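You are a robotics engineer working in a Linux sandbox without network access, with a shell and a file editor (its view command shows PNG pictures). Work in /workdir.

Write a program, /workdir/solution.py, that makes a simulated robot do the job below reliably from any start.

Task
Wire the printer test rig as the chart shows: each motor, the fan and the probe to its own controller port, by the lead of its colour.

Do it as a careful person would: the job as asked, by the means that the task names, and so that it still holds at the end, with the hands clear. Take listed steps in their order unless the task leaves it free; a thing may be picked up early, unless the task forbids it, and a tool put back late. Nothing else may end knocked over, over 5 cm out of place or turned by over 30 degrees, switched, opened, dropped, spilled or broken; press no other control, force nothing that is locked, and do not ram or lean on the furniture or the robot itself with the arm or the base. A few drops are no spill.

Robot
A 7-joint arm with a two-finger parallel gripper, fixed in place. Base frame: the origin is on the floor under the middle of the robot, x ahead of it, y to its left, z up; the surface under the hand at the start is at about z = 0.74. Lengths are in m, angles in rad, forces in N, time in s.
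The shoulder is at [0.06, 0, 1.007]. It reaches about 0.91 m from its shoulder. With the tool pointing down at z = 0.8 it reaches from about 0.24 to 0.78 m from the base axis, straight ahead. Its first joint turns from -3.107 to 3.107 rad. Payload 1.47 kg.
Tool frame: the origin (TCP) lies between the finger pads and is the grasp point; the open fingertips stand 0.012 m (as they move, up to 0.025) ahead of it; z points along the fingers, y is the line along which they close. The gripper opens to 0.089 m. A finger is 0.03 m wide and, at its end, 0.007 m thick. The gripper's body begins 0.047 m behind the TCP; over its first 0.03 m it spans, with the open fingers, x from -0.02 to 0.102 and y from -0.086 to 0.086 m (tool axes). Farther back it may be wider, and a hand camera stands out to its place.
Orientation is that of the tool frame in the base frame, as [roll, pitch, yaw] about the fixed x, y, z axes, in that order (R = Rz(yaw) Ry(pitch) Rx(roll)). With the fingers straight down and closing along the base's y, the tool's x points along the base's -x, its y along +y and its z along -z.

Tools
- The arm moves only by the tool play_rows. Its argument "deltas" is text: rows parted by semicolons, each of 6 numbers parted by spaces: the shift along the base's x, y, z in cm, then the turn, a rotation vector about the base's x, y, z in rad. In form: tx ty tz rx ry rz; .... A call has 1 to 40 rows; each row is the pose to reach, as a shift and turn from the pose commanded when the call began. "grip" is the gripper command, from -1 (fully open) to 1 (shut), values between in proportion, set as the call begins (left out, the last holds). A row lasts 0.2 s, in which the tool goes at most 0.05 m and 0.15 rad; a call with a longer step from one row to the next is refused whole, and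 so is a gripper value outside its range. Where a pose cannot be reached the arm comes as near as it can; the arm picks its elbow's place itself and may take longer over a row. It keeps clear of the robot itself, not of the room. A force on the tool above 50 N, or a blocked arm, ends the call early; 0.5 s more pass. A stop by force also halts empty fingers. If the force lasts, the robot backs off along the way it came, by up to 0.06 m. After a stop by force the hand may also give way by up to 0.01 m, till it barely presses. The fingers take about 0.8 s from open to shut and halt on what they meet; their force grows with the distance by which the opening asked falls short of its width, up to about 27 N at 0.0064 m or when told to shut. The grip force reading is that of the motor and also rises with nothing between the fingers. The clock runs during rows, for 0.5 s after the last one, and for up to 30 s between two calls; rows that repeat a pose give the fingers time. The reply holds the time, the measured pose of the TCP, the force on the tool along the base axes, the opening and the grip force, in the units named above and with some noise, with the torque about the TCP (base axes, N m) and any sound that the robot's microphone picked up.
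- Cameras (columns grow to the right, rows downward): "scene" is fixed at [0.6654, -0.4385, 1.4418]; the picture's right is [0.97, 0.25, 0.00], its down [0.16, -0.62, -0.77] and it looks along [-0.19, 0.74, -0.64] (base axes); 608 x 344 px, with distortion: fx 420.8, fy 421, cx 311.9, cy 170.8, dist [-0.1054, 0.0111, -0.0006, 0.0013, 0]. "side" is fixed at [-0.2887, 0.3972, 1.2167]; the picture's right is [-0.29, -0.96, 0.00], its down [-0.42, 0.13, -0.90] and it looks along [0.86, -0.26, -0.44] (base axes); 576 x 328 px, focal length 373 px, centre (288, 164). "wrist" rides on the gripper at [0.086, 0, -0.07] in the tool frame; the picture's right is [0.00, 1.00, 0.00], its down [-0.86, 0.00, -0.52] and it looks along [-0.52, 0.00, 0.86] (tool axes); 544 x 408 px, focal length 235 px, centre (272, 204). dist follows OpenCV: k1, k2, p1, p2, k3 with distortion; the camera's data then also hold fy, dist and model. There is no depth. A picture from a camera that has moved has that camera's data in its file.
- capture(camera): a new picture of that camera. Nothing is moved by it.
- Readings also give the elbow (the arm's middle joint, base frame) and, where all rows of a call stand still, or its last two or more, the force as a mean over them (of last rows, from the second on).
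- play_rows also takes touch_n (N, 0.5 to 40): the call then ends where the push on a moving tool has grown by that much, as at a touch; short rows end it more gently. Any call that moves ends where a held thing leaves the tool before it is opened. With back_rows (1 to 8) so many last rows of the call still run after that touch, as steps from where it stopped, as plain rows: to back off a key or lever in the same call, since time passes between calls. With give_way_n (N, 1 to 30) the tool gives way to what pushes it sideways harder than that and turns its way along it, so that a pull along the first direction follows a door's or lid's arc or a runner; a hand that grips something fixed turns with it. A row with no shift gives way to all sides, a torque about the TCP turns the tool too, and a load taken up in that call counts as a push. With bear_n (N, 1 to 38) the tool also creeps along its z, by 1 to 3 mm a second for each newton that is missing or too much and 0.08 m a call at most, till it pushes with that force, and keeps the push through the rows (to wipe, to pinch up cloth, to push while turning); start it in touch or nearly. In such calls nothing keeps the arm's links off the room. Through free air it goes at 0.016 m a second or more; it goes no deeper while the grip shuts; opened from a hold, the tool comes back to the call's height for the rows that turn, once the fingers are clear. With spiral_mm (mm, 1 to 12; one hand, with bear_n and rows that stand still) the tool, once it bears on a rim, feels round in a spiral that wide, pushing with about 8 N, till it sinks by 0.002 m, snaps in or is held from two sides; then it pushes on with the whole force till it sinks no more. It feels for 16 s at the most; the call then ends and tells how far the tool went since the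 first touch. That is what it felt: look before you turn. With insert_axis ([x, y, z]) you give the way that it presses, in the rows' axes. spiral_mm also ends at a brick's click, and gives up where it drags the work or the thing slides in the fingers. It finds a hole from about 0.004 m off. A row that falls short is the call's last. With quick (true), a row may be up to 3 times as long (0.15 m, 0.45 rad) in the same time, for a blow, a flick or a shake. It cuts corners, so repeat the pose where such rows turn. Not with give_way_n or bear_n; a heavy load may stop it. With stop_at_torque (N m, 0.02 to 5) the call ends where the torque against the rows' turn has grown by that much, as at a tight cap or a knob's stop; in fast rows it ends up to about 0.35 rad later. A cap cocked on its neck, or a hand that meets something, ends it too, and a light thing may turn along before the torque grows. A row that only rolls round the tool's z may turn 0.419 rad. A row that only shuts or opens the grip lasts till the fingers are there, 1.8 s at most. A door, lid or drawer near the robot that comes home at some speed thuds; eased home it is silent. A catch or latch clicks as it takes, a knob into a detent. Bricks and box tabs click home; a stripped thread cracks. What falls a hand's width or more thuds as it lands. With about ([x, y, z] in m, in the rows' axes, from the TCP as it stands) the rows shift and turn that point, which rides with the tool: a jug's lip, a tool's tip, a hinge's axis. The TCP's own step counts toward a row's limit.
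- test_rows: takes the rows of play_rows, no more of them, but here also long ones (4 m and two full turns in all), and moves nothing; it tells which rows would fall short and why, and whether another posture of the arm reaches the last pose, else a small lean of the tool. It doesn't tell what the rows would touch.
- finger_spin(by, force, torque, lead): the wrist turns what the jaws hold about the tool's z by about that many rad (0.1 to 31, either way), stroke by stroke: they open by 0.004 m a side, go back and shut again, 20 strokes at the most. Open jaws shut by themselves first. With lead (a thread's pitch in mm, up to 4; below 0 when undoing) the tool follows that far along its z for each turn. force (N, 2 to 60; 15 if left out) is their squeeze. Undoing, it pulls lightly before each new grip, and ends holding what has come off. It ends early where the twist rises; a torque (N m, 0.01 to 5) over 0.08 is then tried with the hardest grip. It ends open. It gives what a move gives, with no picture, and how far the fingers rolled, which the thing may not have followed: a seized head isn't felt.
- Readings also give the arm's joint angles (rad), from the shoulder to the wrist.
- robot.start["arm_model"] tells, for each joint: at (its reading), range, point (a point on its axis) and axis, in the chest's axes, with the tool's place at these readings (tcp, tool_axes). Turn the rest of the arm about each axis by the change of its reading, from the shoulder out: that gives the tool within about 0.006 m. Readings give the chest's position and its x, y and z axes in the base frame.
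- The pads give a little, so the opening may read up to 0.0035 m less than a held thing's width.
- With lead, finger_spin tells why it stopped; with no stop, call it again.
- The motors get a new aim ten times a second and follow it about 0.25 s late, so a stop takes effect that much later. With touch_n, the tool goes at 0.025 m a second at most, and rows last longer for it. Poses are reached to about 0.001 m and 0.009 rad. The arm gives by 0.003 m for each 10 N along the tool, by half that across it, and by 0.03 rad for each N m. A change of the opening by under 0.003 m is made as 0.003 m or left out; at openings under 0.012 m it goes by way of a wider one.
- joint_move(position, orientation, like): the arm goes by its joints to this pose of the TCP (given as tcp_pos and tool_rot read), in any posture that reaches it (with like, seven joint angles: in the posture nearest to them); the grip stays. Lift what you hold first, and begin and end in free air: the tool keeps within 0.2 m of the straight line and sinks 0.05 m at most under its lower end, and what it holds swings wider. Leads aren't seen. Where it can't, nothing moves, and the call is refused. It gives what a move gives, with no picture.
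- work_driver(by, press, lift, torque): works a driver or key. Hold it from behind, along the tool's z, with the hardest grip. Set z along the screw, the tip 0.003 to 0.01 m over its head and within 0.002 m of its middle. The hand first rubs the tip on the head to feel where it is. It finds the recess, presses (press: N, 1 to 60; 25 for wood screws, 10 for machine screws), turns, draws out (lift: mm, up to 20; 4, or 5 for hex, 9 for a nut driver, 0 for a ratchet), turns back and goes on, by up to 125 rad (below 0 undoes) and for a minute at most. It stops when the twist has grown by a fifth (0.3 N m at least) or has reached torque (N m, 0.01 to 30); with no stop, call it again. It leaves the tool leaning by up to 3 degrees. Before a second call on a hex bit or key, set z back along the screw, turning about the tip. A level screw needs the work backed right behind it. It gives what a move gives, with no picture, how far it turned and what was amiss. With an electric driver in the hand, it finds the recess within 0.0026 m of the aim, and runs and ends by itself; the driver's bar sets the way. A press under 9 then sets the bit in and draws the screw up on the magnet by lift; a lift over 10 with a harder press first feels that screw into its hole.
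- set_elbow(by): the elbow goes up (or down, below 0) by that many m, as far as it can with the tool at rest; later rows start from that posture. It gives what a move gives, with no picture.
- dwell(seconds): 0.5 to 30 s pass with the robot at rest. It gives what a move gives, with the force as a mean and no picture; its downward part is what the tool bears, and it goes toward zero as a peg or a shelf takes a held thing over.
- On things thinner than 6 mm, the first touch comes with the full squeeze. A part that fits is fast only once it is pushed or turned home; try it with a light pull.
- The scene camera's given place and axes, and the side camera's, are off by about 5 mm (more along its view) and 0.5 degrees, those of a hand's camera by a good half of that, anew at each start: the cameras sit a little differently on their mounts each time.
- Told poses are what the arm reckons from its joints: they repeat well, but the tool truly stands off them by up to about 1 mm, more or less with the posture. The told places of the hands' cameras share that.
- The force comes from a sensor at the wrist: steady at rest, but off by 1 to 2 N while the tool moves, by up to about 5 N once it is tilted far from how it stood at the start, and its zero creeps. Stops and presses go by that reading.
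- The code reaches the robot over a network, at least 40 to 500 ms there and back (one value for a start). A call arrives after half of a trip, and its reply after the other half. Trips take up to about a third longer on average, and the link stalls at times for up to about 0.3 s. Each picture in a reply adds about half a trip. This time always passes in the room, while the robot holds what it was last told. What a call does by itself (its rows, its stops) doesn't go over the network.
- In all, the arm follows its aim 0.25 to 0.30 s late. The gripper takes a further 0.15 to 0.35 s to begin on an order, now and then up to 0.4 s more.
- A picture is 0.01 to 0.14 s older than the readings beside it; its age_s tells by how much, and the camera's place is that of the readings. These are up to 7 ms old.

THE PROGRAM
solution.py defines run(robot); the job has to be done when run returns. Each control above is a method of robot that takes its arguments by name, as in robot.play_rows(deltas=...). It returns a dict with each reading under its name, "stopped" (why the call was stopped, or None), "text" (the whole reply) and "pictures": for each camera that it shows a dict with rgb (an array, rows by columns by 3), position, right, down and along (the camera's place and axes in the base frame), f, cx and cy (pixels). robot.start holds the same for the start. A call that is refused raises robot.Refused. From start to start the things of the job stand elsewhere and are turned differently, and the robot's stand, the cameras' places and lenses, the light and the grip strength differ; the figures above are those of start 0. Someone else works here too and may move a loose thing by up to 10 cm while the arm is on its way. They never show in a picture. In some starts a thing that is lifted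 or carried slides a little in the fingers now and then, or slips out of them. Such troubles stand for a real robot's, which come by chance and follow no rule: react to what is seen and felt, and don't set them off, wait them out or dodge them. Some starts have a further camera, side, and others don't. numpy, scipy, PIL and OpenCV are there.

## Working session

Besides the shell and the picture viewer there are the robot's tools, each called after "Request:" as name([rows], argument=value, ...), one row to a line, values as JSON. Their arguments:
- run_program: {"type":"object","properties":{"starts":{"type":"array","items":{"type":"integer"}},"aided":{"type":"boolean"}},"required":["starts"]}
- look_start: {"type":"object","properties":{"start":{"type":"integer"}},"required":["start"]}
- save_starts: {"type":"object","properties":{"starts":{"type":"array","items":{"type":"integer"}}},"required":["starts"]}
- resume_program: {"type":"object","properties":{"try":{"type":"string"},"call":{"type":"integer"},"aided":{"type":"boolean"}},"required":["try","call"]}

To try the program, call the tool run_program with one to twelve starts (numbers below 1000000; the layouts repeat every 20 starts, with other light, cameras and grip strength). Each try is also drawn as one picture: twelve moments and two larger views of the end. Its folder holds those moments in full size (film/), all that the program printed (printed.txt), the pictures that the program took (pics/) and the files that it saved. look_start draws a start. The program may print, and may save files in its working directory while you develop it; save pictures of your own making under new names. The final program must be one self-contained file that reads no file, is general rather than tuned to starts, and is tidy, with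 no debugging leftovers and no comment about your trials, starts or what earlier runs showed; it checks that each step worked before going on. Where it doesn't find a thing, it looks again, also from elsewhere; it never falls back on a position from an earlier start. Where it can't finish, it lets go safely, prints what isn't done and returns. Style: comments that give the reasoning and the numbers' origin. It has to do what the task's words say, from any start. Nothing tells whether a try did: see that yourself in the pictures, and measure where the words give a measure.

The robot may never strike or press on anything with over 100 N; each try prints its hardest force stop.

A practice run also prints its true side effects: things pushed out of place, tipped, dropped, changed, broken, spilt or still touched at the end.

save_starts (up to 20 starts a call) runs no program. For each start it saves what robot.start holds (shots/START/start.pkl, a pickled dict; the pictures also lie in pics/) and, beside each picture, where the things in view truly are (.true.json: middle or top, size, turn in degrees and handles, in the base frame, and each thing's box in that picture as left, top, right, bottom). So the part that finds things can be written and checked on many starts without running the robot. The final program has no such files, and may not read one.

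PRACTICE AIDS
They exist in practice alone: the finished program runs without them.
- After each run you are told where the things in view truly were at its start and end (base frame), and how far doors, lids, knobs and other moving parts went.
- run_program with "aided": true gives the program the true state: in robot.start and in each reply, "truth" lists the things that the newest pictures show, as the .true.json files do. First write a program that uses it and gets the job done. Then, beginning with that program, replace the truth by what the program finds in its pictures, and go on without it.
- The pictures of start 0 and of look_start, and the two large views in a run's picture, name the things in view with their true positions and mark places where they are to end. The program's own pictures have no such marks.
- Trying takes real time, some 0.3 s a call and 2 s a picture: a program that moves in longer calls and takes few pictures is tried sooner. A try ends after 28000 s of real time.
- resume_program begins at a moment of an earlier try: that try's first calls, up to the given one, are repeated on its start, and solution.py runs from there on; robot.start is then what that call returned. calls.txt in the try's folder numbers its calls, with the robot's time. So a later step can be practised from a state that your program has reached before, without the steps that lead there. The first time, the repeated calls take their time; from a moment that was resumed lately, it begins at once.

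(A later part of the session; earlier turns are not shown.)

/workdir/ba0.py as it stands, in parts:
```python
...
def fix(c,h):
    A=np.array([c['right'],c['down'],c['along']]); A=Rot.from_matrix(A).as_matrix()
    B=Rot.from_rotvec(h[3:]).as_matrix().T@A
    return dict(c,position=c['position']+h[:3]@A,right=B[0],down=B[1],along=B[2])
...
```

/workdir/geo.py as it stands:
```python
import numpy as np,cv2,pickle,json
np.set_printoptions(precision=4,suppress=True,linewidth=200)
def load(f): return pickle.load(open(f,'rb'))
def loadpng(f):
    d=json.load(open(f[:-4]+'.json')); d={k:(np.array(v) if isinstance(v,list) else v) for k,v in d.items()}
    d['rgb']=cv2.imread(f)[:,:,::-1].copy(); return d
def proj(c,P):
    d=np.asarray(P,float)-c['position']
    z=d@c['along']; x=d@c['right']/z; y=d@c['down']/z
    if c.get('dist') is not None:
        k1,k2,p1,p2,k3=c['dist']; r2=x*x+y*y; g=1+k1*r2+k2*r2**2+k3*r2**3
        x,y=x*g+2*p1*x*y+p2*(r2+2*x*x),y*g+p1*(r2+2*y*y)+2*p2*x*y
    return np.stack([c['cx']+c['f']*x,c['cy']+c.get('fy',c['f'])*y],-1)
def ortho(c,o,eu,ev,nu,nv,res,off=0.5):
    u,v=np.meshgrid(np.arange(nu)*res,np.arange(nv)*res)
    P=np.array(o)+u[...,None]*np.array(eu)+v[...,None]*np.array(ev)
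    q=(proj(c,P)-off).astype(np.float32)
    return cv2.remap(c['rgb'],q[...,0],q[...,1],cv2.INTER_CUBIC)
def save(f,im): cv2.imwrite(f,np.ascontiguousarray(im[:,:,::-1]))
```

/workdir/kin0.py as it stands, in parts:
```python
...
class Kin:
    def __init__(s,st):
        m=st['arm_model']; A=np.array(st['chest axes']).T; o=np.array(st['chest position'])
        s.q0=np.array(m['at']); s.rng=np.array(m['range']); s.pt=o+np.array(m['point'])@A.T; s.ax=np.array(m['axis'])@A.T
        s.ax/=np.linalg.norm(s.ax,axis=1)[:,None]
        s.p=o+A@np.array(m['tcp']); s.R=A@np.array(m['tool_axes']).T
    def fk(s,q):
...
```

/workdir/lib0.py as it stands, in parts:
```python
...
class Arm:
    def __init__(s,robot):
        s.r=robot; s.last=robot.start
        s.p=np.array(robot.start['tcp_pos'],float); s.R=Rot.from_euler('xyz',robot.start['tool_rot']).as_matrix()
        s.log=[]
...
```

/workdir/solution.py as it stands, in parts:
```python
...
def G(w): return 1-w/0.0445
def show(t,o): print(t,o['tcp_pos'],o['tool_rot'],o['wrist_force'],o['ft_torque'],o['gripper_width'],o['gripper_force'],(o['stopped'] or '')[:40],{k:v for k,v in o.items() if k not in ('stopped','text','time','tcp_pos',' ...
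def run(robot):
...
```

View /workdir/v/a.png

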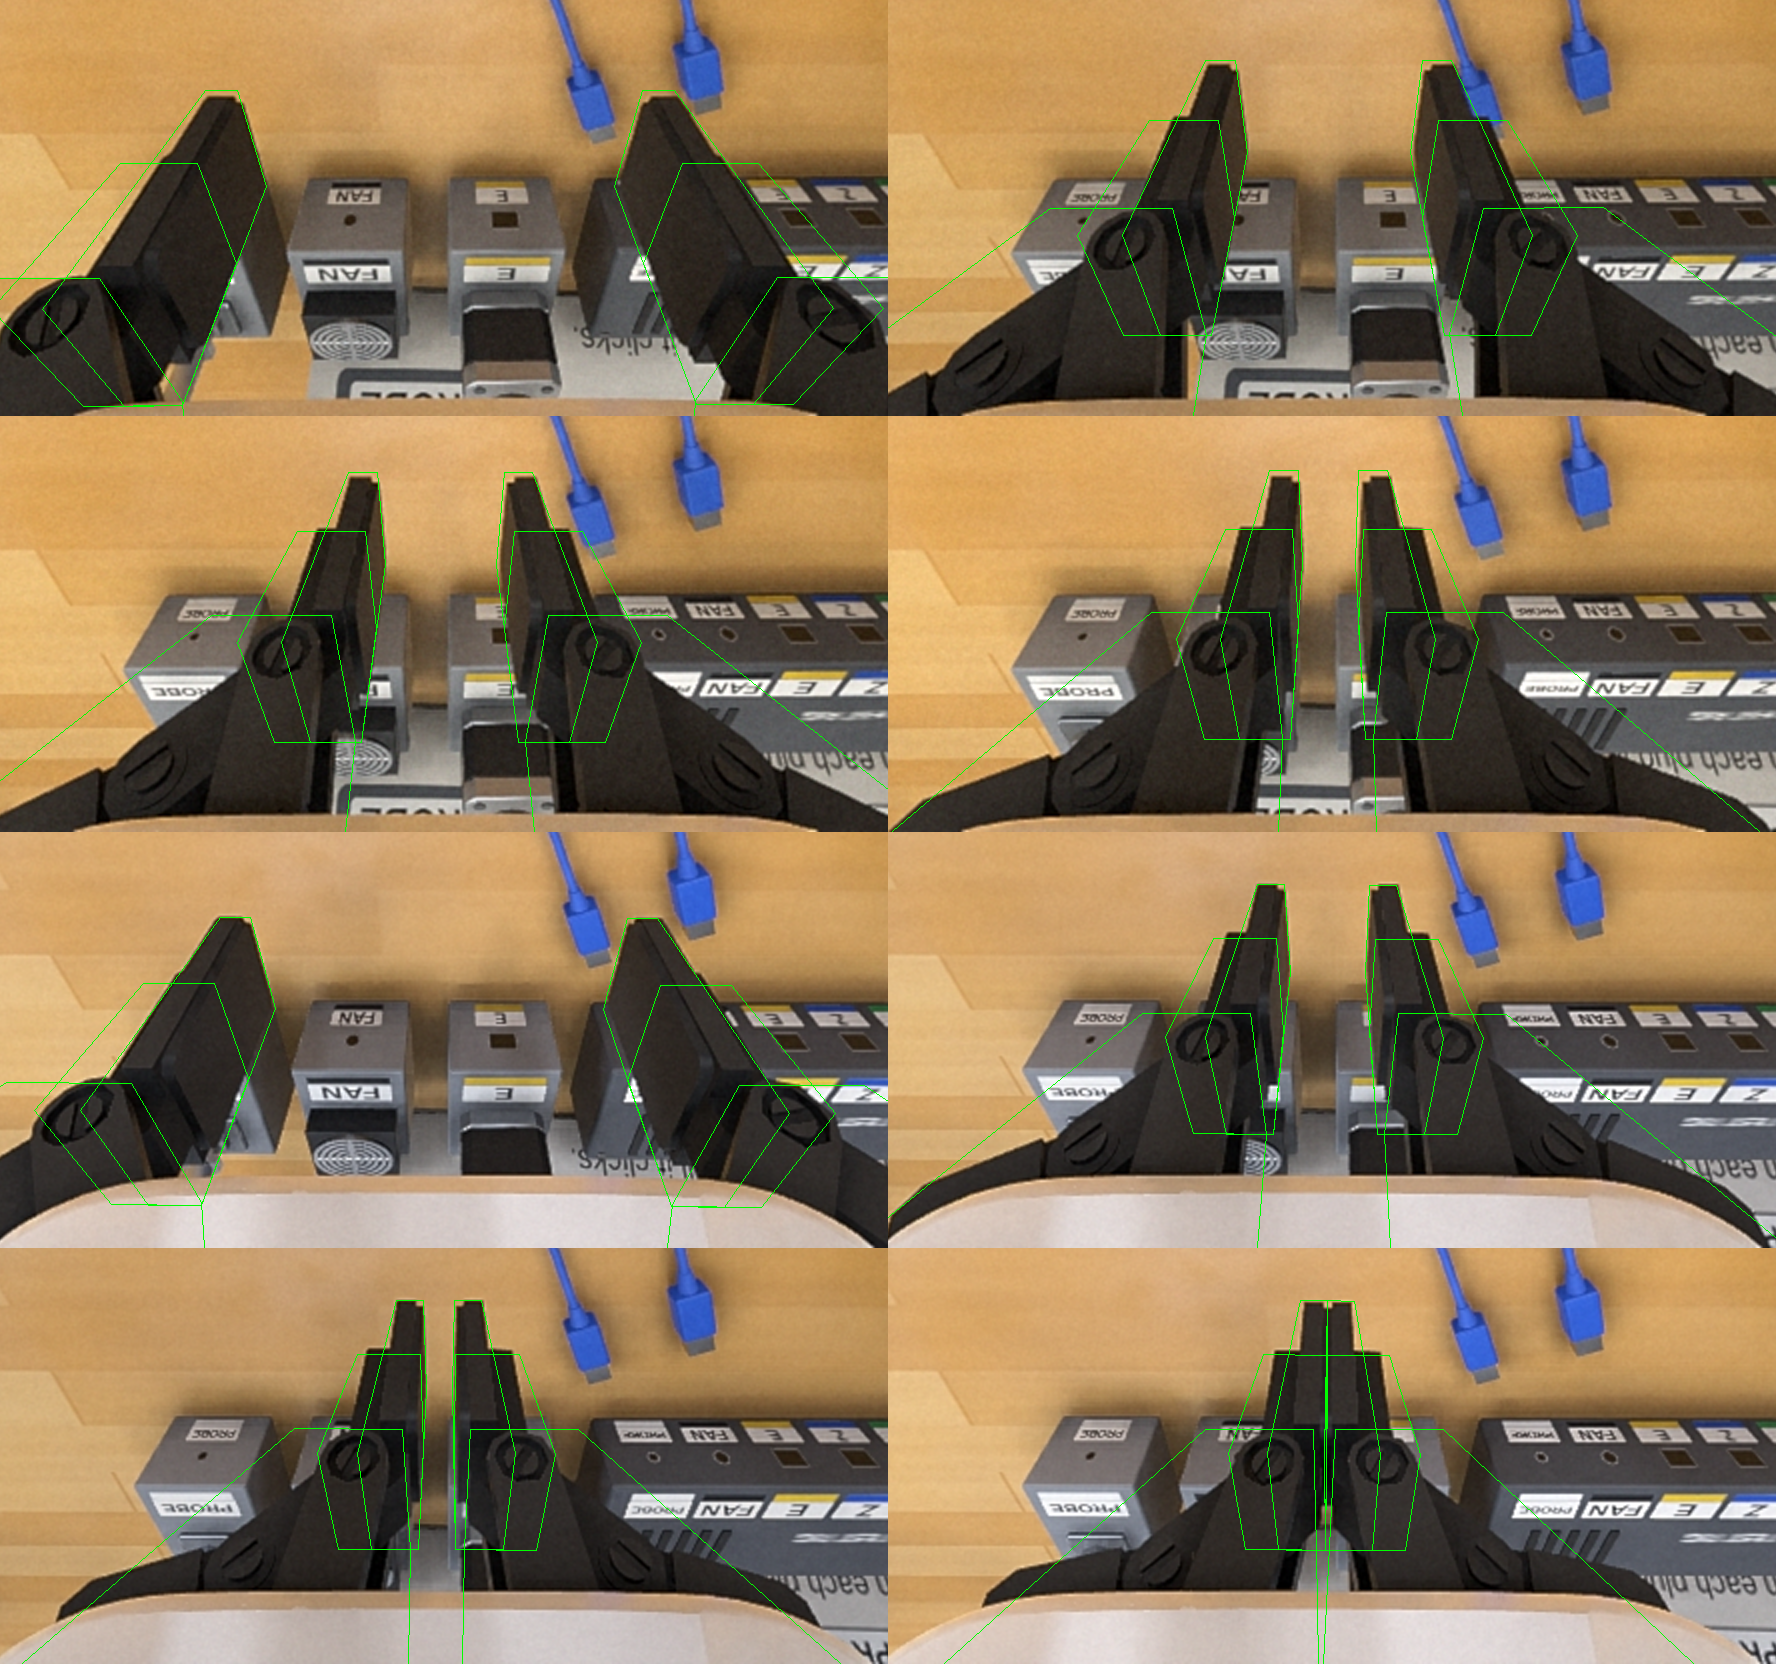

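```bash
cd /workdir && cat > t1.py <<'E'
from geo import *
from ba0 import fix
def ray(c,u,v):
    K=np.array([[c['f'],0,c['cx']],[0,c.get('fy',c['f']),c['cy']],[0,0,1]])
    x,y=cv2.undistortPoints(np.array([[[u,v]]],float),K,np.array(c.get('dist',np.zeros(5)),float))[0,0]
    d=x*c['right']+y*c['down']+c['along']; return c['position'],d/np.linalg.norm(d)
def hit(c,u,v,z):
    o,d=ray(c,u,v); return o+d*(z-o[2])/d[2]
S=lambda i,c='scene':load(f'shots/{i}/start.pkl')['pictures'][c]
print('pole',hit(S(6),128,139,0.74),hit(S(4),90,172,0.74),hit(S(12),103,162,0.74),hit(S(14),166,174,0.74))
def tri(rs):
    A=sum(np.eye(3)-np.outer(d,d) for o,d in rs); b=sum((np.eye(3)-np.outer(d,d))@o for o,d in rs); return np.linalg.solve(A,b)
R0=np.array([0.608,0.334,0.74]); a=np.pi/4; M=np.array([[np.cos(a),np.sin(a),0],[-np.sin(a),np.cos(a),0],[0,0,1]])
print('chart top left',M@(tri([ray(S(0),435,50),ray(S(0,'side'),79,81)])-R0))
print('chart top right',M@(tri([ray(S(0),582,131),ray(S(0,'side'),203,44)])-R0))
print('chart foot',M@(hit(S(0),492,254,0.74)-R0))
h=load('runs/004_start3/cal.pkl')[0]
C=[fix(load(f'runs/004_start3/c{k:02d}.pkl'),h) for k in range(14)]
ims=[]
for c in (S(3),S(3,'side'),S(12),S(12,'wrist')):
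    im=cv2.resize(c['rgb'],None,fx=2,fy=2,interpolation=cv2.INTER_CUBIC); Q=[]
    for v,bx in [(v,b) for v in(.31,.235,.16,-.16) for b in((0.03,0.073,0.021,0.082),(0.044,0.059,0.008,0.105))]+[(-.235,(0.03,0.073,.021,.055)),(-.31,(0.044,0.059,0.008,0.105))]:
        P=[(0.570+u,-0.089+v+s*bx[2],0.74+z) for u in bx[:2] for s in(1,-1) for z in(0.042,bx[3])]
        q=proj(c,P)*2; Q.append(q); cv2.polylines(im,[cv2.convexHull(q.astype(np.int32))],True,(0,255,0),1)
    Q=np.vstack(Q); x0,y0=np.maximum(0,Q.min(0)-20).astype(int); ims.append(cv2.resize(im[y0:y0+int(np.ptp(Q[:,1]))+50,x0:x0+int(np.ptp(Q[:,0]))+40],(800,400)))
save('v/a.png',np.vstack([np.hstack(ims[:2]),np.hstack(ims[2:])]))
E
python3 t1.py
```

```text
pole [-0.1064  0.1664  0.74  ] [-0.0981  0.1741  0.74  ] [-0.0971  0.1593  0.74  ] [-0.085   0.1559  0.74  ]
chart top left [0.2824 0.1255 0.2598]
chart top right [ 0.2483 -0.3046  0.2855]
chart foot [ 0.1143 -0.2978  0.    ]
```

View /workdir/v/a.png

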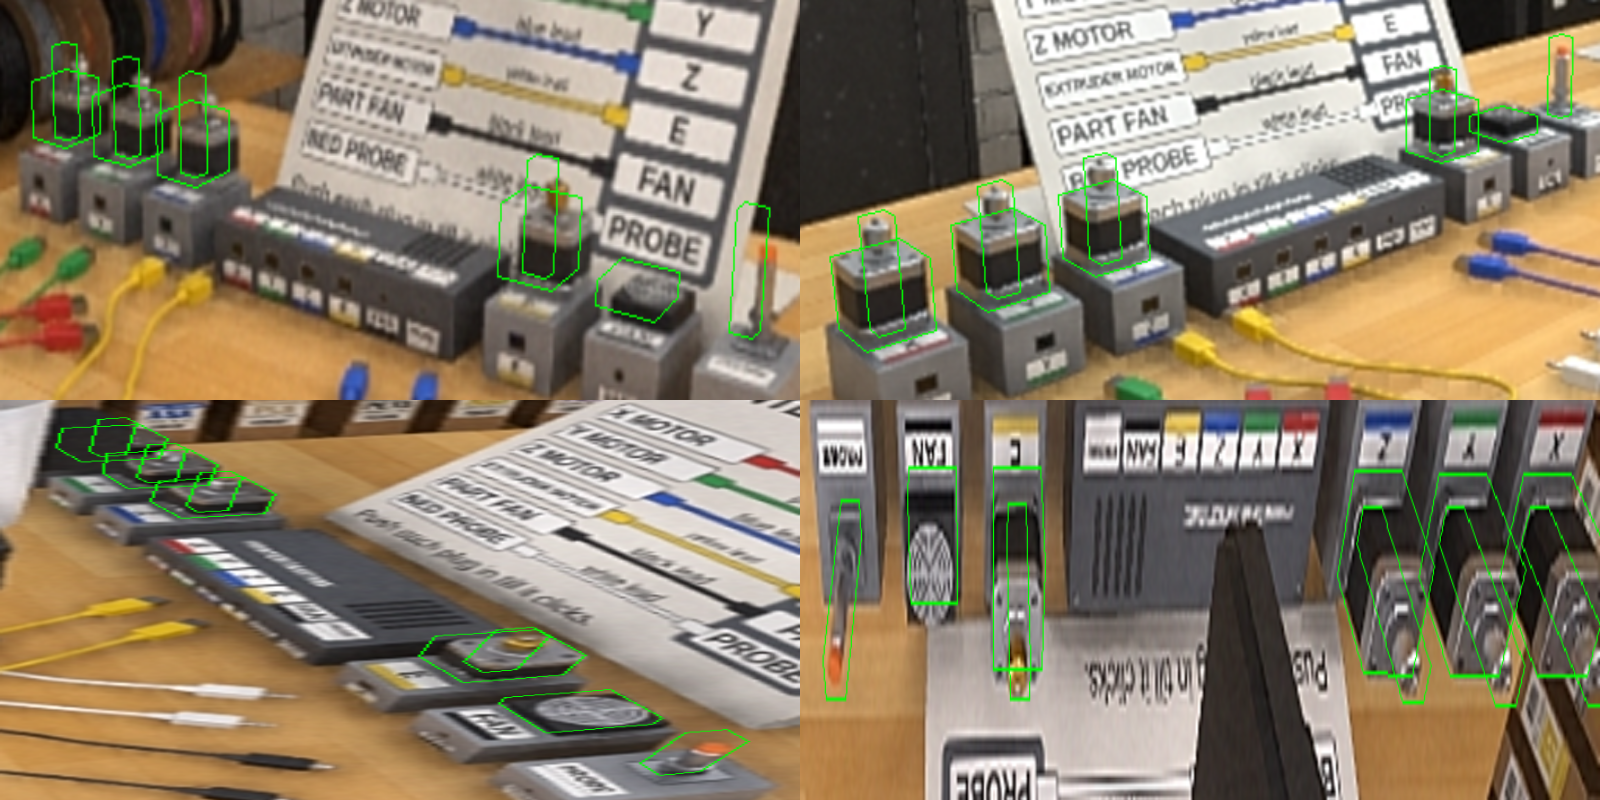

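```bash
mkdir -p /workdir/src && cd /workdir && cat > src/a_model.py <<'E'
"""Wire the printer test rig: six leads, each from its device to its controller port."""
import cv2
import numpy as np
from scipy.optimize import least_squares
from scipy.spatial.transform import Rotation

# ---------------------------------------------------------------------------- the things
# Lengths are in m. Those of the rig and the plugs are measured in rectified close-ups.
# Rig frame: origin on the bench under the middle of the controller's front, x into the
# sockets, y to the left, z up. All seven fronts lie in the plane x = 0.

# The chart, line by line: lead -> (name, y of its controller port, y of its device).
CHART = {'red': ('X', 0.085, 0.310), 'green': ('Y', 0.051, 0.235), 'blue': ('Z', 0.017, 0.160),
         'yellow': ('E', -0.017, -0.160), 'black': ('FAN', -0.051, -0.235),
         'white': ('PROBE', -0.085, -0.310)}
# How the labels' colour bars look (sRGB); matching is blind to gain and offset.
BAR = {'red': (175, 35, 35), 'green': (45, 135, 65), 'blue': (45, 75, 175),
       'yellow': (215, 175, 40), 'black': (35, 35, 35), 'white': (225, 225, 220)}
ROUND_HOLE = {'black': 0.0061, 'white': 0.0041}     # diameters; the others are oblong
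SOCKETS = [(colour, end) for colour in CHART for end in ('port', 'device')]
SOCKET_Z, FRONT_LABEL_Z, RIG_TOP, TOP_LABEL_X = 0.026, 0.0108, 0.0424, 0.0147
BENCH_Z = 0.74                                      # as told; refined by sight and touch

# Tool frame: where the nearly shut fingers end, and how wide and thick they are there.
TIP_Z, FINGER_HALF, FINGER_THICK, FULL_OPEN = 0.025, 0.015, 0.007, 0.089


def socket_y(socket):
    colour, end = socket
    return CHART[colour][1 if end == 'port' else 2]


class Trouble(Exception):
    """A step did not work; the text says what was seen or felt."""


# ---------------------------------------------------------------------------- geometry

def frame(x=0.0, y=0.0, z=0.0, yaw=0.0, pitch=0.0, roll=0.0):
    """A pose as a 4 x 4 matrix. Positive pitch dips the x axis."""
    pose = np.eye(4)
    pose[:3, :3] = Rotation.from_euler('xyz', [roll, pitch, yaw]).as_matrix()
    pose[:3, 3] = x, y, z
    return pose


def apply(pose, points):
    return np.asarray(points, float) @ pose[:3, :3].T + pose[:3, 3]


def inverse(pose):
    return np.linalg.inv(pose)


def raised(pose, by):
    return frame(z=by) @ pose


def wrap(angle):
    return (angle + np.pi) % (2 * np.pi) - np.pi


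def yaw_of(pose):
    """The heading of a pose's x axis, from its y axis, so that pitch does not enter."""
    return np.arctan2(-pose[0, 1], pose[1, 1])


def turn_between(a, b):
    return Rotation.from_matrix(b[:3, :3] @ a[:3, :3].T).as_rotvec()


def hand(lean=0.0):
    """The tool with fingers down and camera behind; lean tips the fingers forward."""
    return frame(pitch=np.pi - lean)


def corners(xs, ys, zs):
    return np.array([(x, y, z) for x in xs for y in ys for z in zs], float)


E
cat > src/b_arm.py <<'E'
# ---------------------------------------------------------------------------- the arm

class Arm:
    """Moves by poses in the base frame and keeps the latest readings."""

    def __init__(self, robot):
        self.robot = robot
        self.state = robot.start
        model = robot.start['arm_model']
        joints = np.array(model['point'])
        self.shoulder = joints[1] + robot.start['chest position']
        # Joint 6 lies wrist_back behind the TCP and wrist_side off the tool's axis.
        along = np.array(model['tool_axes'][2])
        to_wrist = joints[5] - model['tcp']
        self.wrist_back = -to_wrist @ along
        self.wrist_side = np.linalg.norm(to_wrist + self.wrist_back * along)
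        self.stretch = (np.linalg.norm(joints[3] - joints[1])
                        + np.linalg.norm(joints[5] - joints[3]))
        self.park_spot = self.pose[:3, 3].copy()

    @property
    def pose(self):
        roll, pitch, yaw = self.state['tool_rot']
        return frame(*self.state['tcp_pos'], yaw, pitch, roll)

    @property
    def opening(self):
        return self.state['gripper_width']

    @property
    def force(self):
        return np.array(self.state['wrist_force'], float)

    def slack(self, pose):
        """How much farther out the wrist could go at this pose of the tool."""
        along = pose[:3, 2]
        wrist = pose[:3, 3] - self.wrist_back * along - self.shoulder
        ahead = wrist @ along
        aside = np.linalg.norm(wrist - ahead * along) - self.wrist_side
        return self.stretch - np.hypot(ahead, aside)

    def twist(self, pose):
        """The hand's heading against the direction in which the arm reaches out."""
        x, y = pose[:2, 3] - self.shoulder[:2]
        return wrap(yaw_of(pose) - np.arctan2(y, x))

    def _row(self, target, share=1.0):
        here = self.pose
        row = np.r_[100 * (target[:3, 3] - here[:3, 3]), turn_between(here, target)] * share
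        return ' '.join('%.5f' % value for value in row)

    def move(self, target, stride=0.04, rest=1, opening=None, **options):
        """Go straight to a pose, by at most stride a row; returns why it stopped, if it did."""
        here = self.pose
        steps = max(np.linalg.norm(target[:3, 3] - here[:3, 3]) / stride,
                    np.linalg.norm(turn_between(here, target)) / 0.12)
        steps = int(np.clip(np.ceil(steps), 1, 40 - rest))
        rows = [self._row(target, min(1.0, k / steps)) for k in range(1, steps + rest + 1)]
        if opening is not None:
            options['grip'] = float(np.clip(1 - 2 * opening / FULL_OPEN, -1, 1))
        self.state = self.robot.play_rows(deltas='; '.join(rows), **options)
        return self.state['stopped']

    def grip(self, opening):
        """Set the fingers; five rows cover their delay and their travel."""
        self.move(self.pose, rest=4, opening=opening)

    def settle(self, target, within=0.0003):
        """A move ends up to 1 mm off its aim, so make up for what the readings show."""
        for _ in range(3):
            if np.linalg.norm(target[:3, 3] - self.pose[:3, 3]) < within:
                break
            self.move(target)

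    def can_follow(self, path):
        reply = self.robot.test_rows(deltas='; '.join(self._row(pose) for pose in path))
        return 'would fall short' not in reply

    def change_posture(self, side):
        """Swing the elbow to the left (1) or right (-1), high up and far from the rig.

        Joint 7 meets its two limits just where the hand points away from the shoulder. With
        the elbow to one side the hand can point that way, and turn freely to that side.
        """
        x, y = self.park_spot[:2] - self.shoulder[:2]
        bearing = np.arctan2(y, x)
        # 0.36 m out and 0.33 m up: joint_move's 0.2 m of play stays short of the chart.
        park = frame(*self.shoulder[:2], BENCH_Z + 0.33, bearing) @ frame(0.36)
        over = frame(*park[:3, 3], bearing + np.clip(self.twist(self.pose), -1.0, 1.0)) @ hand()
        over[:3, :3] = self.pose[:3, :3]
        self.move(over)
        like = [bearing - 1.3 * side, -0.7, side, 2.1, 0.55 * side, 1.55, 2.4 * side]
        try:
            self.state = self.robot.joint_move(
                position=[float(v) for v in park[:3, 3]],
                orientation=[np.pi, 0.0, float(wrap(bearing + np.pi))],
                like=[float(v) for v in like])
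        except self.robot.Refused as refusal:
            raise Trouble('the arm could not change its posture: %s' % refusal)

    def prepare(self, path):
        """Bring the arm into a posture from which it can follow the path; says if it can."""
        if min(self.slack(pose) for pose in path) < 0:
            return False
        if self.can_follow(path):
            return True
        twists = [self.twist(pose) for pose in path]
        side = 1 if min(twists) + max(twists) > 0 else -1
        for attempt in (side, -side):
            self.change_posture(attempt)
            if self.can_follow(path):
                return True
        return False

    def travel(self, target, **options):
        """Go to a pose in free air, in whichever posture reaches it; says if it got there."""
        if not self.prepare([target]):
            return False
        stopped = self.move(target, **options)
        if stopped:
            raise Trouble('stopped in free air: %s' % stopped)
        return True


E
cat > src/c_view.py <<'E'
# ---------------------------------------------------------------------------- pictures

class View:
    """One picture and its camera. `fix` corrects the told place of the camera."""

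    def __init__(self, picture, fix=None, mount=None, opening=None):
        self.rgb = np.ascontiguousarray(picture['rgb'])
        self.told = np.eye(4)
        axes = np.column_stack([picture['right'], picture['down'], picture['along']])
        self.told[:3, :3] = Rotation.from_matrix(axes).as_matrix()
        self.told[:3, 3] = picture['position']
        self.focal = np.array([picture['f'], picture.get('fy') or picture['f']])
        # The told centre counts from the picture's corner, arrays from the first pixel's middle.
        self.centre = np.array([picture['cx'], picture['cy']]) - 0.5
        self.dist = picture.get('dist')
        self.fix = np.eye(4) if fix is None else fix
        self.tool = None if mount is None else self.told @ inverse(mount)
        self.opening = opening

    @property
    def pose(self):
        return self.told @ self.fix

    def project(self, points):
        """Pixel positions; points behind the camera land far outside the picture."""
        local = apply(inverse(self.pose), points)
        flat = np.clip(local[..., :2] / np.maximum(local[..., 2:], 1e-3), -20, 20)
        if self.dist is not None:
            # The radial terms suffice for a first fix; they hold out to about 45 degrees.
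            square = np.minimum((flat ** 2).sum(-1, keepdims=True), 1.0)
            flat = flat * (1 + self.dist[0] * square + self.dist[1] * square ** 2)
        return self.centre + self.focal * flat

    def hit(self, pixels, z):
        """Where the rays through these pixels meet the level z (for the wrist camera)."""
        flat = (np.asarray(pixels, float) - self.centre) / self.focal
        rays = np.concatenate([flat, np.ones_like(flat[..., :1])], -1) @ self.pose[:3, :3].T
        reach = (z - self.pose[2, 3]) / np.minimum(rays[..., 2:], -1e-3)
        return self.pose[:3, 3] + rays * reach

    def sample(self, image, points, outside=0.0):
        """An image of this view, read at a 2-D array of points in space."""
        pixels = self.project(points).astype(np.float32)
        return cv2.remap(image, pixels, None, cv2.INTER_LINEAR,
                         borderMode=cv2.BORDER_CONSTANT, borderValue=(outside,) * 4)

    def cover(self, solids, grow=0):
        """The mask of convex solids, each given by its corners."""
        mask = np.zeros(self.rgb.shape[:2], np.uint8)
        for solid in solids:
            hull = cv2.convexHull(np.round(16 * self.project(solid)).astype(np.int32))
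            cv2.fillConvexPoly(mask, hull, 1, shift=4)
        if grow:
            mask = cv2.dilate(mask, np.ones((2 * grow + 1,) * 2, np.uint8))
        return mask > 0

    def gripper_mask(self):
        """What the gripper hides: per side the finger, its carrier and its links; the body."""
        if self.tool is None:
            return np.zeros(self.rgb.shape[:2], bool)
        inner = self.opening / 2
        # The tips swing back along an arc as the fingers open, by 13 mm in all.
        tip = TIP_Z - 0.013 * (max(self.opening - 0.015, 0) / 0.074) ** 2
        outlines = ([(0, 0), (0.007, 0), (0, 0.05), (0.010, 0.05)],
                    [(0, 0.018), (0.012, 0.018), (0, 0.045), (0.015, 0.045)],
                    [(0, 0.043), (0.021, 0.043), (0, 0.085), (0.05, 0.085)])
        solids = [apply(self.tool, [(x, side * (inner + out), tip - back)
                                    for x in (-half, half) for out, back in outline])
                  for side in (1, -1) for outline, half in zip(outlines, (0.016, 0.016, 0.02))]
        mask = self.cover(solids, grow=2)
        mask[int(0.89 * len(mask)):] = True
        return mask


def grid(pose, xs, ys):
    """Points of a pose's x-y plane: columns go along x, rows along y."""
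    x, y = np.meshgrid(xs, ys)
    return apply(pose, np.stack([x, y, np.zeros_like(x)], -1))


def spaced(half, step):
    count = int(round(half / step))
    return np.arange(-count, count + 1) * step


E
cat > src/d_rig.py <<'E'
# ---------------------------------------------------------------------------- the rig

MARK_STEP = 0.0003      # grain of the rectified patches; about half a pixel in a close-up


def paint(kind, socket, x, y):
    """The look of a socket, its 'front' label or its 'top' label; x runs right, y down."""
    colour, end = socket
    image = np.empty(x.shape + (3,), np.float32)
    image[:] = (65, 63, 64) if end == 'port' else (115, 112, 110)

    def box(width, height, down=0.0):
        return (abs(x) < width / 2) & (abs(y - down) < height / 2)

    if kind == 'hole':
        if colour in ROUND_HOLE:
            beyond = np.hypot(x, y) - ROUND_HOLE[colour] / 2
            rim, hole = beyond < 0.0008, beyond < 0
        else:
            rim, hole = box(0.0142, 0.0102), box(0.0126, 0.0086)
        image[rim], image[hole] = (135, 125, 115), (50, 38, 22)
        return image
    width, height = (0.026, 0.013) if kind == 'front' else (0.03 if end == 'port' else 0.04, 0.02)
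    light = 0.85 if kind == 'front' else 1.0
    letters = len(CHART[colour][0])
    image[box(width, height)] = light * np.array((225, 222, 216))
    image[box(width, 0.28 * height, 0.36 * height)] = light * np.array(BAR[colour])
    # A grey block stands for the lettering.
    lettering = box(min(0.8 * width, 0.4 * height * letters), 0.38 * height, -0.15 * height)
    image[lettering] = light * 165
    return image


class Mark:
    """A socket or a label: where it is on the rig, and a template of it."""

    def __init__(self, kind, socket):
        self.kind, self.socket = kind, socket
        y = socket_y(socket)
        if kind == 'top':
            self.pose = frame(TOP_LABEL_X, y, RIG_TOP, yaw=-np.pi / 2, roll=np.pi)
            half = (0.0165 if socket[1] == 'port' else 0.0225, 0.0125)
        else:
            z = SOCKET_Z if kind == 'hole' else FRONT_LABEL_Z
            self.pose = frame(0, y, z, yaw=-np.pi / 2, roll=-np.pi / 2)
            half = (0.0155, 0.0075) if kind == 'front' else (0.010, 0.007)
        self.xs, self.ys = spaced(half[0], MARK_STEP), spaced(half[1], MARK_STEP)
        x, y = np.meshgrid(self.xs, self.ys)
        shifts = np.array([-1, 0, 1]) * MARK_STEP / 3
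        smooth = np.mean([paint(kind, socket, x + i, y + j) for i in shifts for j in shifts], 0)
        self.template = cv2.GaussianBlur(smooth, (0, 0), 1.7)

    def find(self, view, hidden, rig, margin):
        """The pixel at which the view shows this mark, or None."""
        pose = rig @ self.pose
        if view.sample(hidden, grid(pose, self.xs[::4], self.ys[::4]), 1.0).max() > 0.5:
            return None
        points = grid(pose, spaced(self.xs[-1] + margin, MARK_STEP),
                      spaced(self.ys[-1] + margin, MARK_STEP))
        patch = view.sample(view.rgb.astype(np.float32), points)
        score = cv2.matchTemplate(patch, self.template, cv2.TM_CCOEFF_NORMED)
        row, column = np.unravel_index(score.argmax(), score.shape)
        inside = 0 < row < score.shape[0] - 1 and 0 < column < score.shape[1] - 1
        if not inside or score[row, column] < 0.8:      # true matches reach 0.85 to 0.98
            return None
        shift = [(index + summit(*line[index - 1:index + 2]) - len(line) // 2) * MARK_STEP
                 for index, line in ((column, score[row]), (row, score[:, column]))]
        return view.project(apply(pose, shift + [0.0]))


def summit(before, middle, after):
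    """The top of the parabola through three neighbouring values, from the middle one."""
    return 0.5 * (before - after) / min(before - 2 * middle + after, -1e-9)


MARKS = [Mark(kind, socket) for kind in ('hole', 'front', 'top') for socket in SOCKETS]


def find_marks(view, rig, margin):
    hidden = view.gripper_mask().astype(np.float32)
    found = [(mark, mark.find(view, hidden, rig, margin)) for mark in MARKS]
    return [(mark, pixel) for mark, pixel in found if pixel is not None]


def spot_controller(view):
    """Search a picture for the controller's row of six top labels: (score, rig frame)."""
    step, half = 0.003, 0.6

    def features(image):
        red, green, blue = np.moveaxis(image.astype(np.float32), -1, 0)
        return np.dstack([(red + green + blue) / 3, 2 * (red - green), 2 * (green - blue)])

    x, y = np.meshgrid(spaced(0.1065, step / 3), spaced(0.0135, step / 3))
    strip = np.zeros(x.shape + (3,), np.float32)
    nearest = np.argmin([abs(x + line[1]) for line in CHART.values()], 0)
    for index, (colour, line) in enumerate(CHART.items()):
        strip[nearest == index] = paint('top', (colour, 'port'), x + line[1], y)[nearest == index]
    strip = features(cv2.GaussianBlur(strip, (0, 0), 2.0)[1::3, 1::3])
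    # Search round the place that the camera looks at, kept within the arm's ring of work.
    level = BENCH_Z + RIG_TOP
    aim = view.hit(view.centre, level)
    bearing = np.arctan2(aim[1], aim[0])
    middle = frame(z=level, yaw=bearing) @ frame(0.6)
    image = features(cv2.GaussianBlur(view.rgb, (0, 0), 0.6))
    ticks = spaced(half, step)
    best = (-1.0, None)
    for turn in np.radians(np.arange(-90, 91, 3)):      # the sockets face the robot's side
        plane = middle @ frame(yaw=turn - np.pi / 2, roll=np.pi)
        top = view.sample(image, grid(plane, ticks, ticks))
        score = cv2.matchTemplate(top, strip, cv2.TM_CCOEFF_NORMED)
        row, column = np.unravel_index(score.argmax(), score.shape)
        if score[row, column] > best[0]:
            spot = apply(plane, (ticks[column + strip.shape[1] // 2],
                                 ticks[row + strip.shape[0] // 2], 0))
            best = (score[row, column],
                    frame(spot[0], spot[1], BENCH_Z, bearing + turn) @ frame(-TOP_LABEL_X))
    return best


def adjust(views, rig, fix, margin):
    """Fit the rig's pose and the wrist camera's true mounting to the marks in all views."""
    sightings = []
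    for view in views:
        view.fix = fix
        found = find_marks(view, rig, margin)
        if found:
            sightings.append((view, np.array([mark.pose[:3, 3] for mark, _ in found]),
                              np.array([pixel for _, pixel in found])))
    count = sum(len(pixels) for _, _, pixels in sightings)
    if count < 5:
        raise Trouble('too few labels of the rig in sight')

    def misses(x):
        errors = []
        for view, points, pixels in sightings:
            view.fix = frame(*x[4:])
            errors.append((view.project(apply(frame(*x[:4]), points)) - pixels).ravel())
        # What is told (bench height, mounting to 3 mm and 0.3 degrees) holds the rest in place.
        return np.concatenate(errors + [[(x[2] - BENCH_Z) / 0.005], x[4:7] / 0.003, x[7:] / 0.005])

    start = np.r_[rig[:3, 3], yaw_of(rig), fix[:3, 3],
                  Rotation.from_matrix(fix[:3, :3]).as_euler('xyz')[::-1]]
    x = least_squares(misses, start, loss='soft_l1', f_scale=0.5, x_scale=0.001).x
    miss = np.median(abs(misses(x)[:2 * count]))
    return frame(*x[:4]), frame(*x[4:]), count, miss


E
cat > src/g_job0.py <<'E'
class Job:
    def __init__(self, robot):
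        self.robot = robot
        self.arm = Arm(robot)
        self.fix = np.eye(4)
        self.mount = inverse(self.arm.pose) @ View(robot.start['pictures']['wrist']).told
        self.rig = None

    def look(self):
        picture = self.robot.capture(camera='wrist')['pictures']['wrist']
        return View(picture, self.fix, self.mount, self.arm.opening)

    def leaning(self, spot, least=0.0):
        """The hand at this spot, tipped forward as far as its reach asks for."""
        for lean in np.arange(least, 0.6, 0.05):
            if self.arm.slack(spot @ hand(lean)) > 0.012:
                break
        return spot @ hand(lean)

    def look_from(self, spot, lean=0.0):
        return self.look() if self.arm.travel(self.leaning(spot, lean)) else None

    def search_views(self):
        """The pictures at hand, then new ones from high up, ever farther to both sides."""
        for picture in self.robot.start['pictures'].values():
            yield View(picture)
        x, y = self.robot.start['tcp_pos'][:2]
        for swing in (0.0, 0.6, -0.6, 1.2, -1.2):
            view = self.look_from(frame(z=BENCH_Z + 0.35, yaw=np.arctan2(y, x) + swing) @ frame(0.45))
            if view:
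                yield view

    def find_rig(self):
        self.arm.move(frame(z=max(0, BENCH_Z + 0.34 - self.arm.pose[2, 3])) @ self.arm.pose,
                      opening=FULL_OPEN)
        for view in self.search_views():
            score, guess = spot_controller(view)
            print('spot', round(score, 2), guess[:3, 3], yaw_of(guess))
            if score < 0.6:
                continue
            # Check it from above the height of the chart (0.29 m) before going any lower.
            view = self.look_from(guess @ frame(-0.16, 0, 0.34))
            score, guess = spot_controller(view) if view else (0, None)
            print('check', round(score, 2), guess[:3, 3], yaw_of(guess))
            if score > 0.7:
                return guess
        raise Trouble('the controller is nowhere in sight')

    def measure_rig(self):
        self.rig = self.find_rig()
        self.arm.park_spot = apply(self.rig, (-0.2, 0, 0))
        views = [self.look_from(self.rig @ frame(-0.09, 0, 0.15))]
        for margin in (0.012, 0.005):
            self.rig, self.fix, count, miss = adjust(views, self.rig, self.fix, margin)
            print('first', count, miss, self.rig[:3, 3], yaw_of(self.rig))
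        for x, y, z, yaw, lean in ((-0.05, 0, 0.095, 0.5, 0), (-0.06, 0.235, 0.095, 0, 0.35),
                                   (-0.06, 0.19, 0.11, 0, 0), (-0.06, 0, 0.095, 0, 0.45),
                                   (-0.05, 0, 0.095, -0.5, 0), (-0.06, -0.19, 0.11, 0, 0),
                                   (-0.06, -0.235, 0.095, 0, 0.35)):
            view = self.look_from(self.rig @ frame(x, y, z, yaw), lean)
            if view:
                views.append(view)
        for margin in (0.006, 0.003):
            self.rig, self.fix, count, miss = adjust(views, self.rig, self.fix, margin)
            print('cal', len(views), count, miss, self.rig[:3, 3], yaw_of(self.rig), self.fix[:3, 3])
        self.views = views
E
cat > src/z_collect.py <<'E'

import pickle
np.set_printoptions(precision=4,suppress=True)
def run(robot):
    j=Job(robot)
    cp=j.arm.change_posture
    def cp2(side):
        cp(side); print('posture',side,j.arm.state['joint angles'],j.arm.state['elbow'])
    j.arm.change_posture=cp2
    j.measure_rig()
    V=[]
    for y in (-0.26,0,0.26):
        V.append(j.look_from(j.rig@frame(-0.12,y,0.17),-0.15))
    for y in (0.3,0.18,0.06,-0.06,-0.18,-0.3):
        V.append(j.look_from(j.rig@frame(-0.09,y,0.075),0))
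    print([v is not None for v in V],j.arm.state['joint angles'],j.arm.state['elbow'])
    pickle.dump(dict(rig=j.rig,fix=j.fix,cal=[v.__dict__ for v in j.views],views=[v.__dict__ for v in V if v]),open('data.pkl','wb'))
E
cat src/a_model.py src/b_arm.py src/c_view.py src/d_rig.py > core.py
cat > t1.py <<'E'
from core import *
import pickle,time
R=pickle.load(open('rigs.pkl','rb'))
for i in range(20):
    s=pickle.load(open(f'shots/{i}/start.pkl','rb')); t=time.time(); txt=''
    for cam,p in s['pictures'].items():
        sc,g=spot_controller(View(p)); txt+=' %s %.2f err %.3f %.0f |'%(cam,sc,np.hypot(*(g[:2,3]-R[i][:2])),np.degrees(wrap(yaw_of(g)-R[i][2])))
    print(i,txt,round(time.time()-t,1),flush=True)
E
python3 t1.py
```

```text
0  scene 0.87 err 0.004 0 | wrist 0.89 err 0.003 2 | side 0.88 err 0.017 0 | 6.5
1  scene 0.73 err 0.064 0 | wrist 0.89 err 0.003 1 | side 0.89 err 0.016 1 | 6.6
2  scene 0.81 err 0.005 1 | wrist 0.90 err 0.002 -0 | side 0.90 err 0.003 1 | 6.5
3  scene 0.82 err 0.017 -2 | wrist 0.95 err 0.002 -0 | side 0.84 err 0.007 0 | 6.7
4  scene 0.86 err 0.006 0 | wrist 0.90 err 0.007 -1 | side 0.91 err 0.003 -1 | 6.5
5  scene 0.90 err 0.004 -0 | wrist 0.68 err 0.002 2 | side 0.89 err 0.012 -1 | 7.0
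6  scene 0.92 err 0.006 -1 | wrist 0.88 err 0.005 -2 | side 0.86 err 0.004 -0 | 7.0
7  scene 0.87 err 0.003 0 | wrist 0.93 err 0.001 -1 | side 0.89 err 0.006 1 | 7.4
8  scene 0.81 err 0.002 -0 | wrist 0.88 err 0.002 1 | side 0.85 err 0.006 0 | 7.2
9  scene 0.87 err 0.005 -1 | wrist 0.89 err 0.004 0 | side 0.88 err 0.008 1 | 8.0
10  scene 0.88 err 0.008 0 | wrist 0.44 err 0.188 -104 | side 0.90 err 0.004 -0 | 6.8
11  scene 0.81 err 0.041 1 | wrist 0.61 err 0.004 -0 | side 0.86 err 0.009 -0 | 7.3
12  scene 0.91 err 0.004 -1 | wrist 0.91 err 0.003 1 | side 0.76 err 0.012 1 | 7.3
13  scene 0.87 err 0.015 -0 | wrist 0.94 err 0.002 0 | side 0.82 err 0.011 0 | 7.4
14  scene 0.89 err 0.015 1 | wrist 0.87 err 0.004 -1 | side 0.88 err 0.003 -1 | 7.1
15  scene 0.88 err 0.019 -3 | wrist 0.60 err 0.003 -3 | side 0.89 err 0.011 -3 | 7.9
16  scene 0.87 err 0.004 0 | wrist 0.86 err 0.005 -1 | side 0.85 err 0.018 1 | 7.0
17  scene 0.91 err 0.019 -0 | wrist 0.91 err 0.001 1 | side 0.79 err 0.032 1 | 7.8
18  scene 0.90 err 0.010 2 | wrist 0.86 err 0.007 -0 | side 0.91 err 0.001 1 | 7.5
19  scene 0.82 err 0.001 0 | wrist 0.44 err 0.431 3 | side 0.89 err 0.024 1 | 7.6
```

```bash
cd /workdir && cat > src/y_log.py <<'E'

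_log=open('log.txt','w')
def print(*a):
    _log.write(' '.join(str(x) for x in a)+'\n'); _log.flush()
E
cat core.py src/g_job0.py src/y_log.py src/z_collect.py > solution.py
```

```text
(no output)
```

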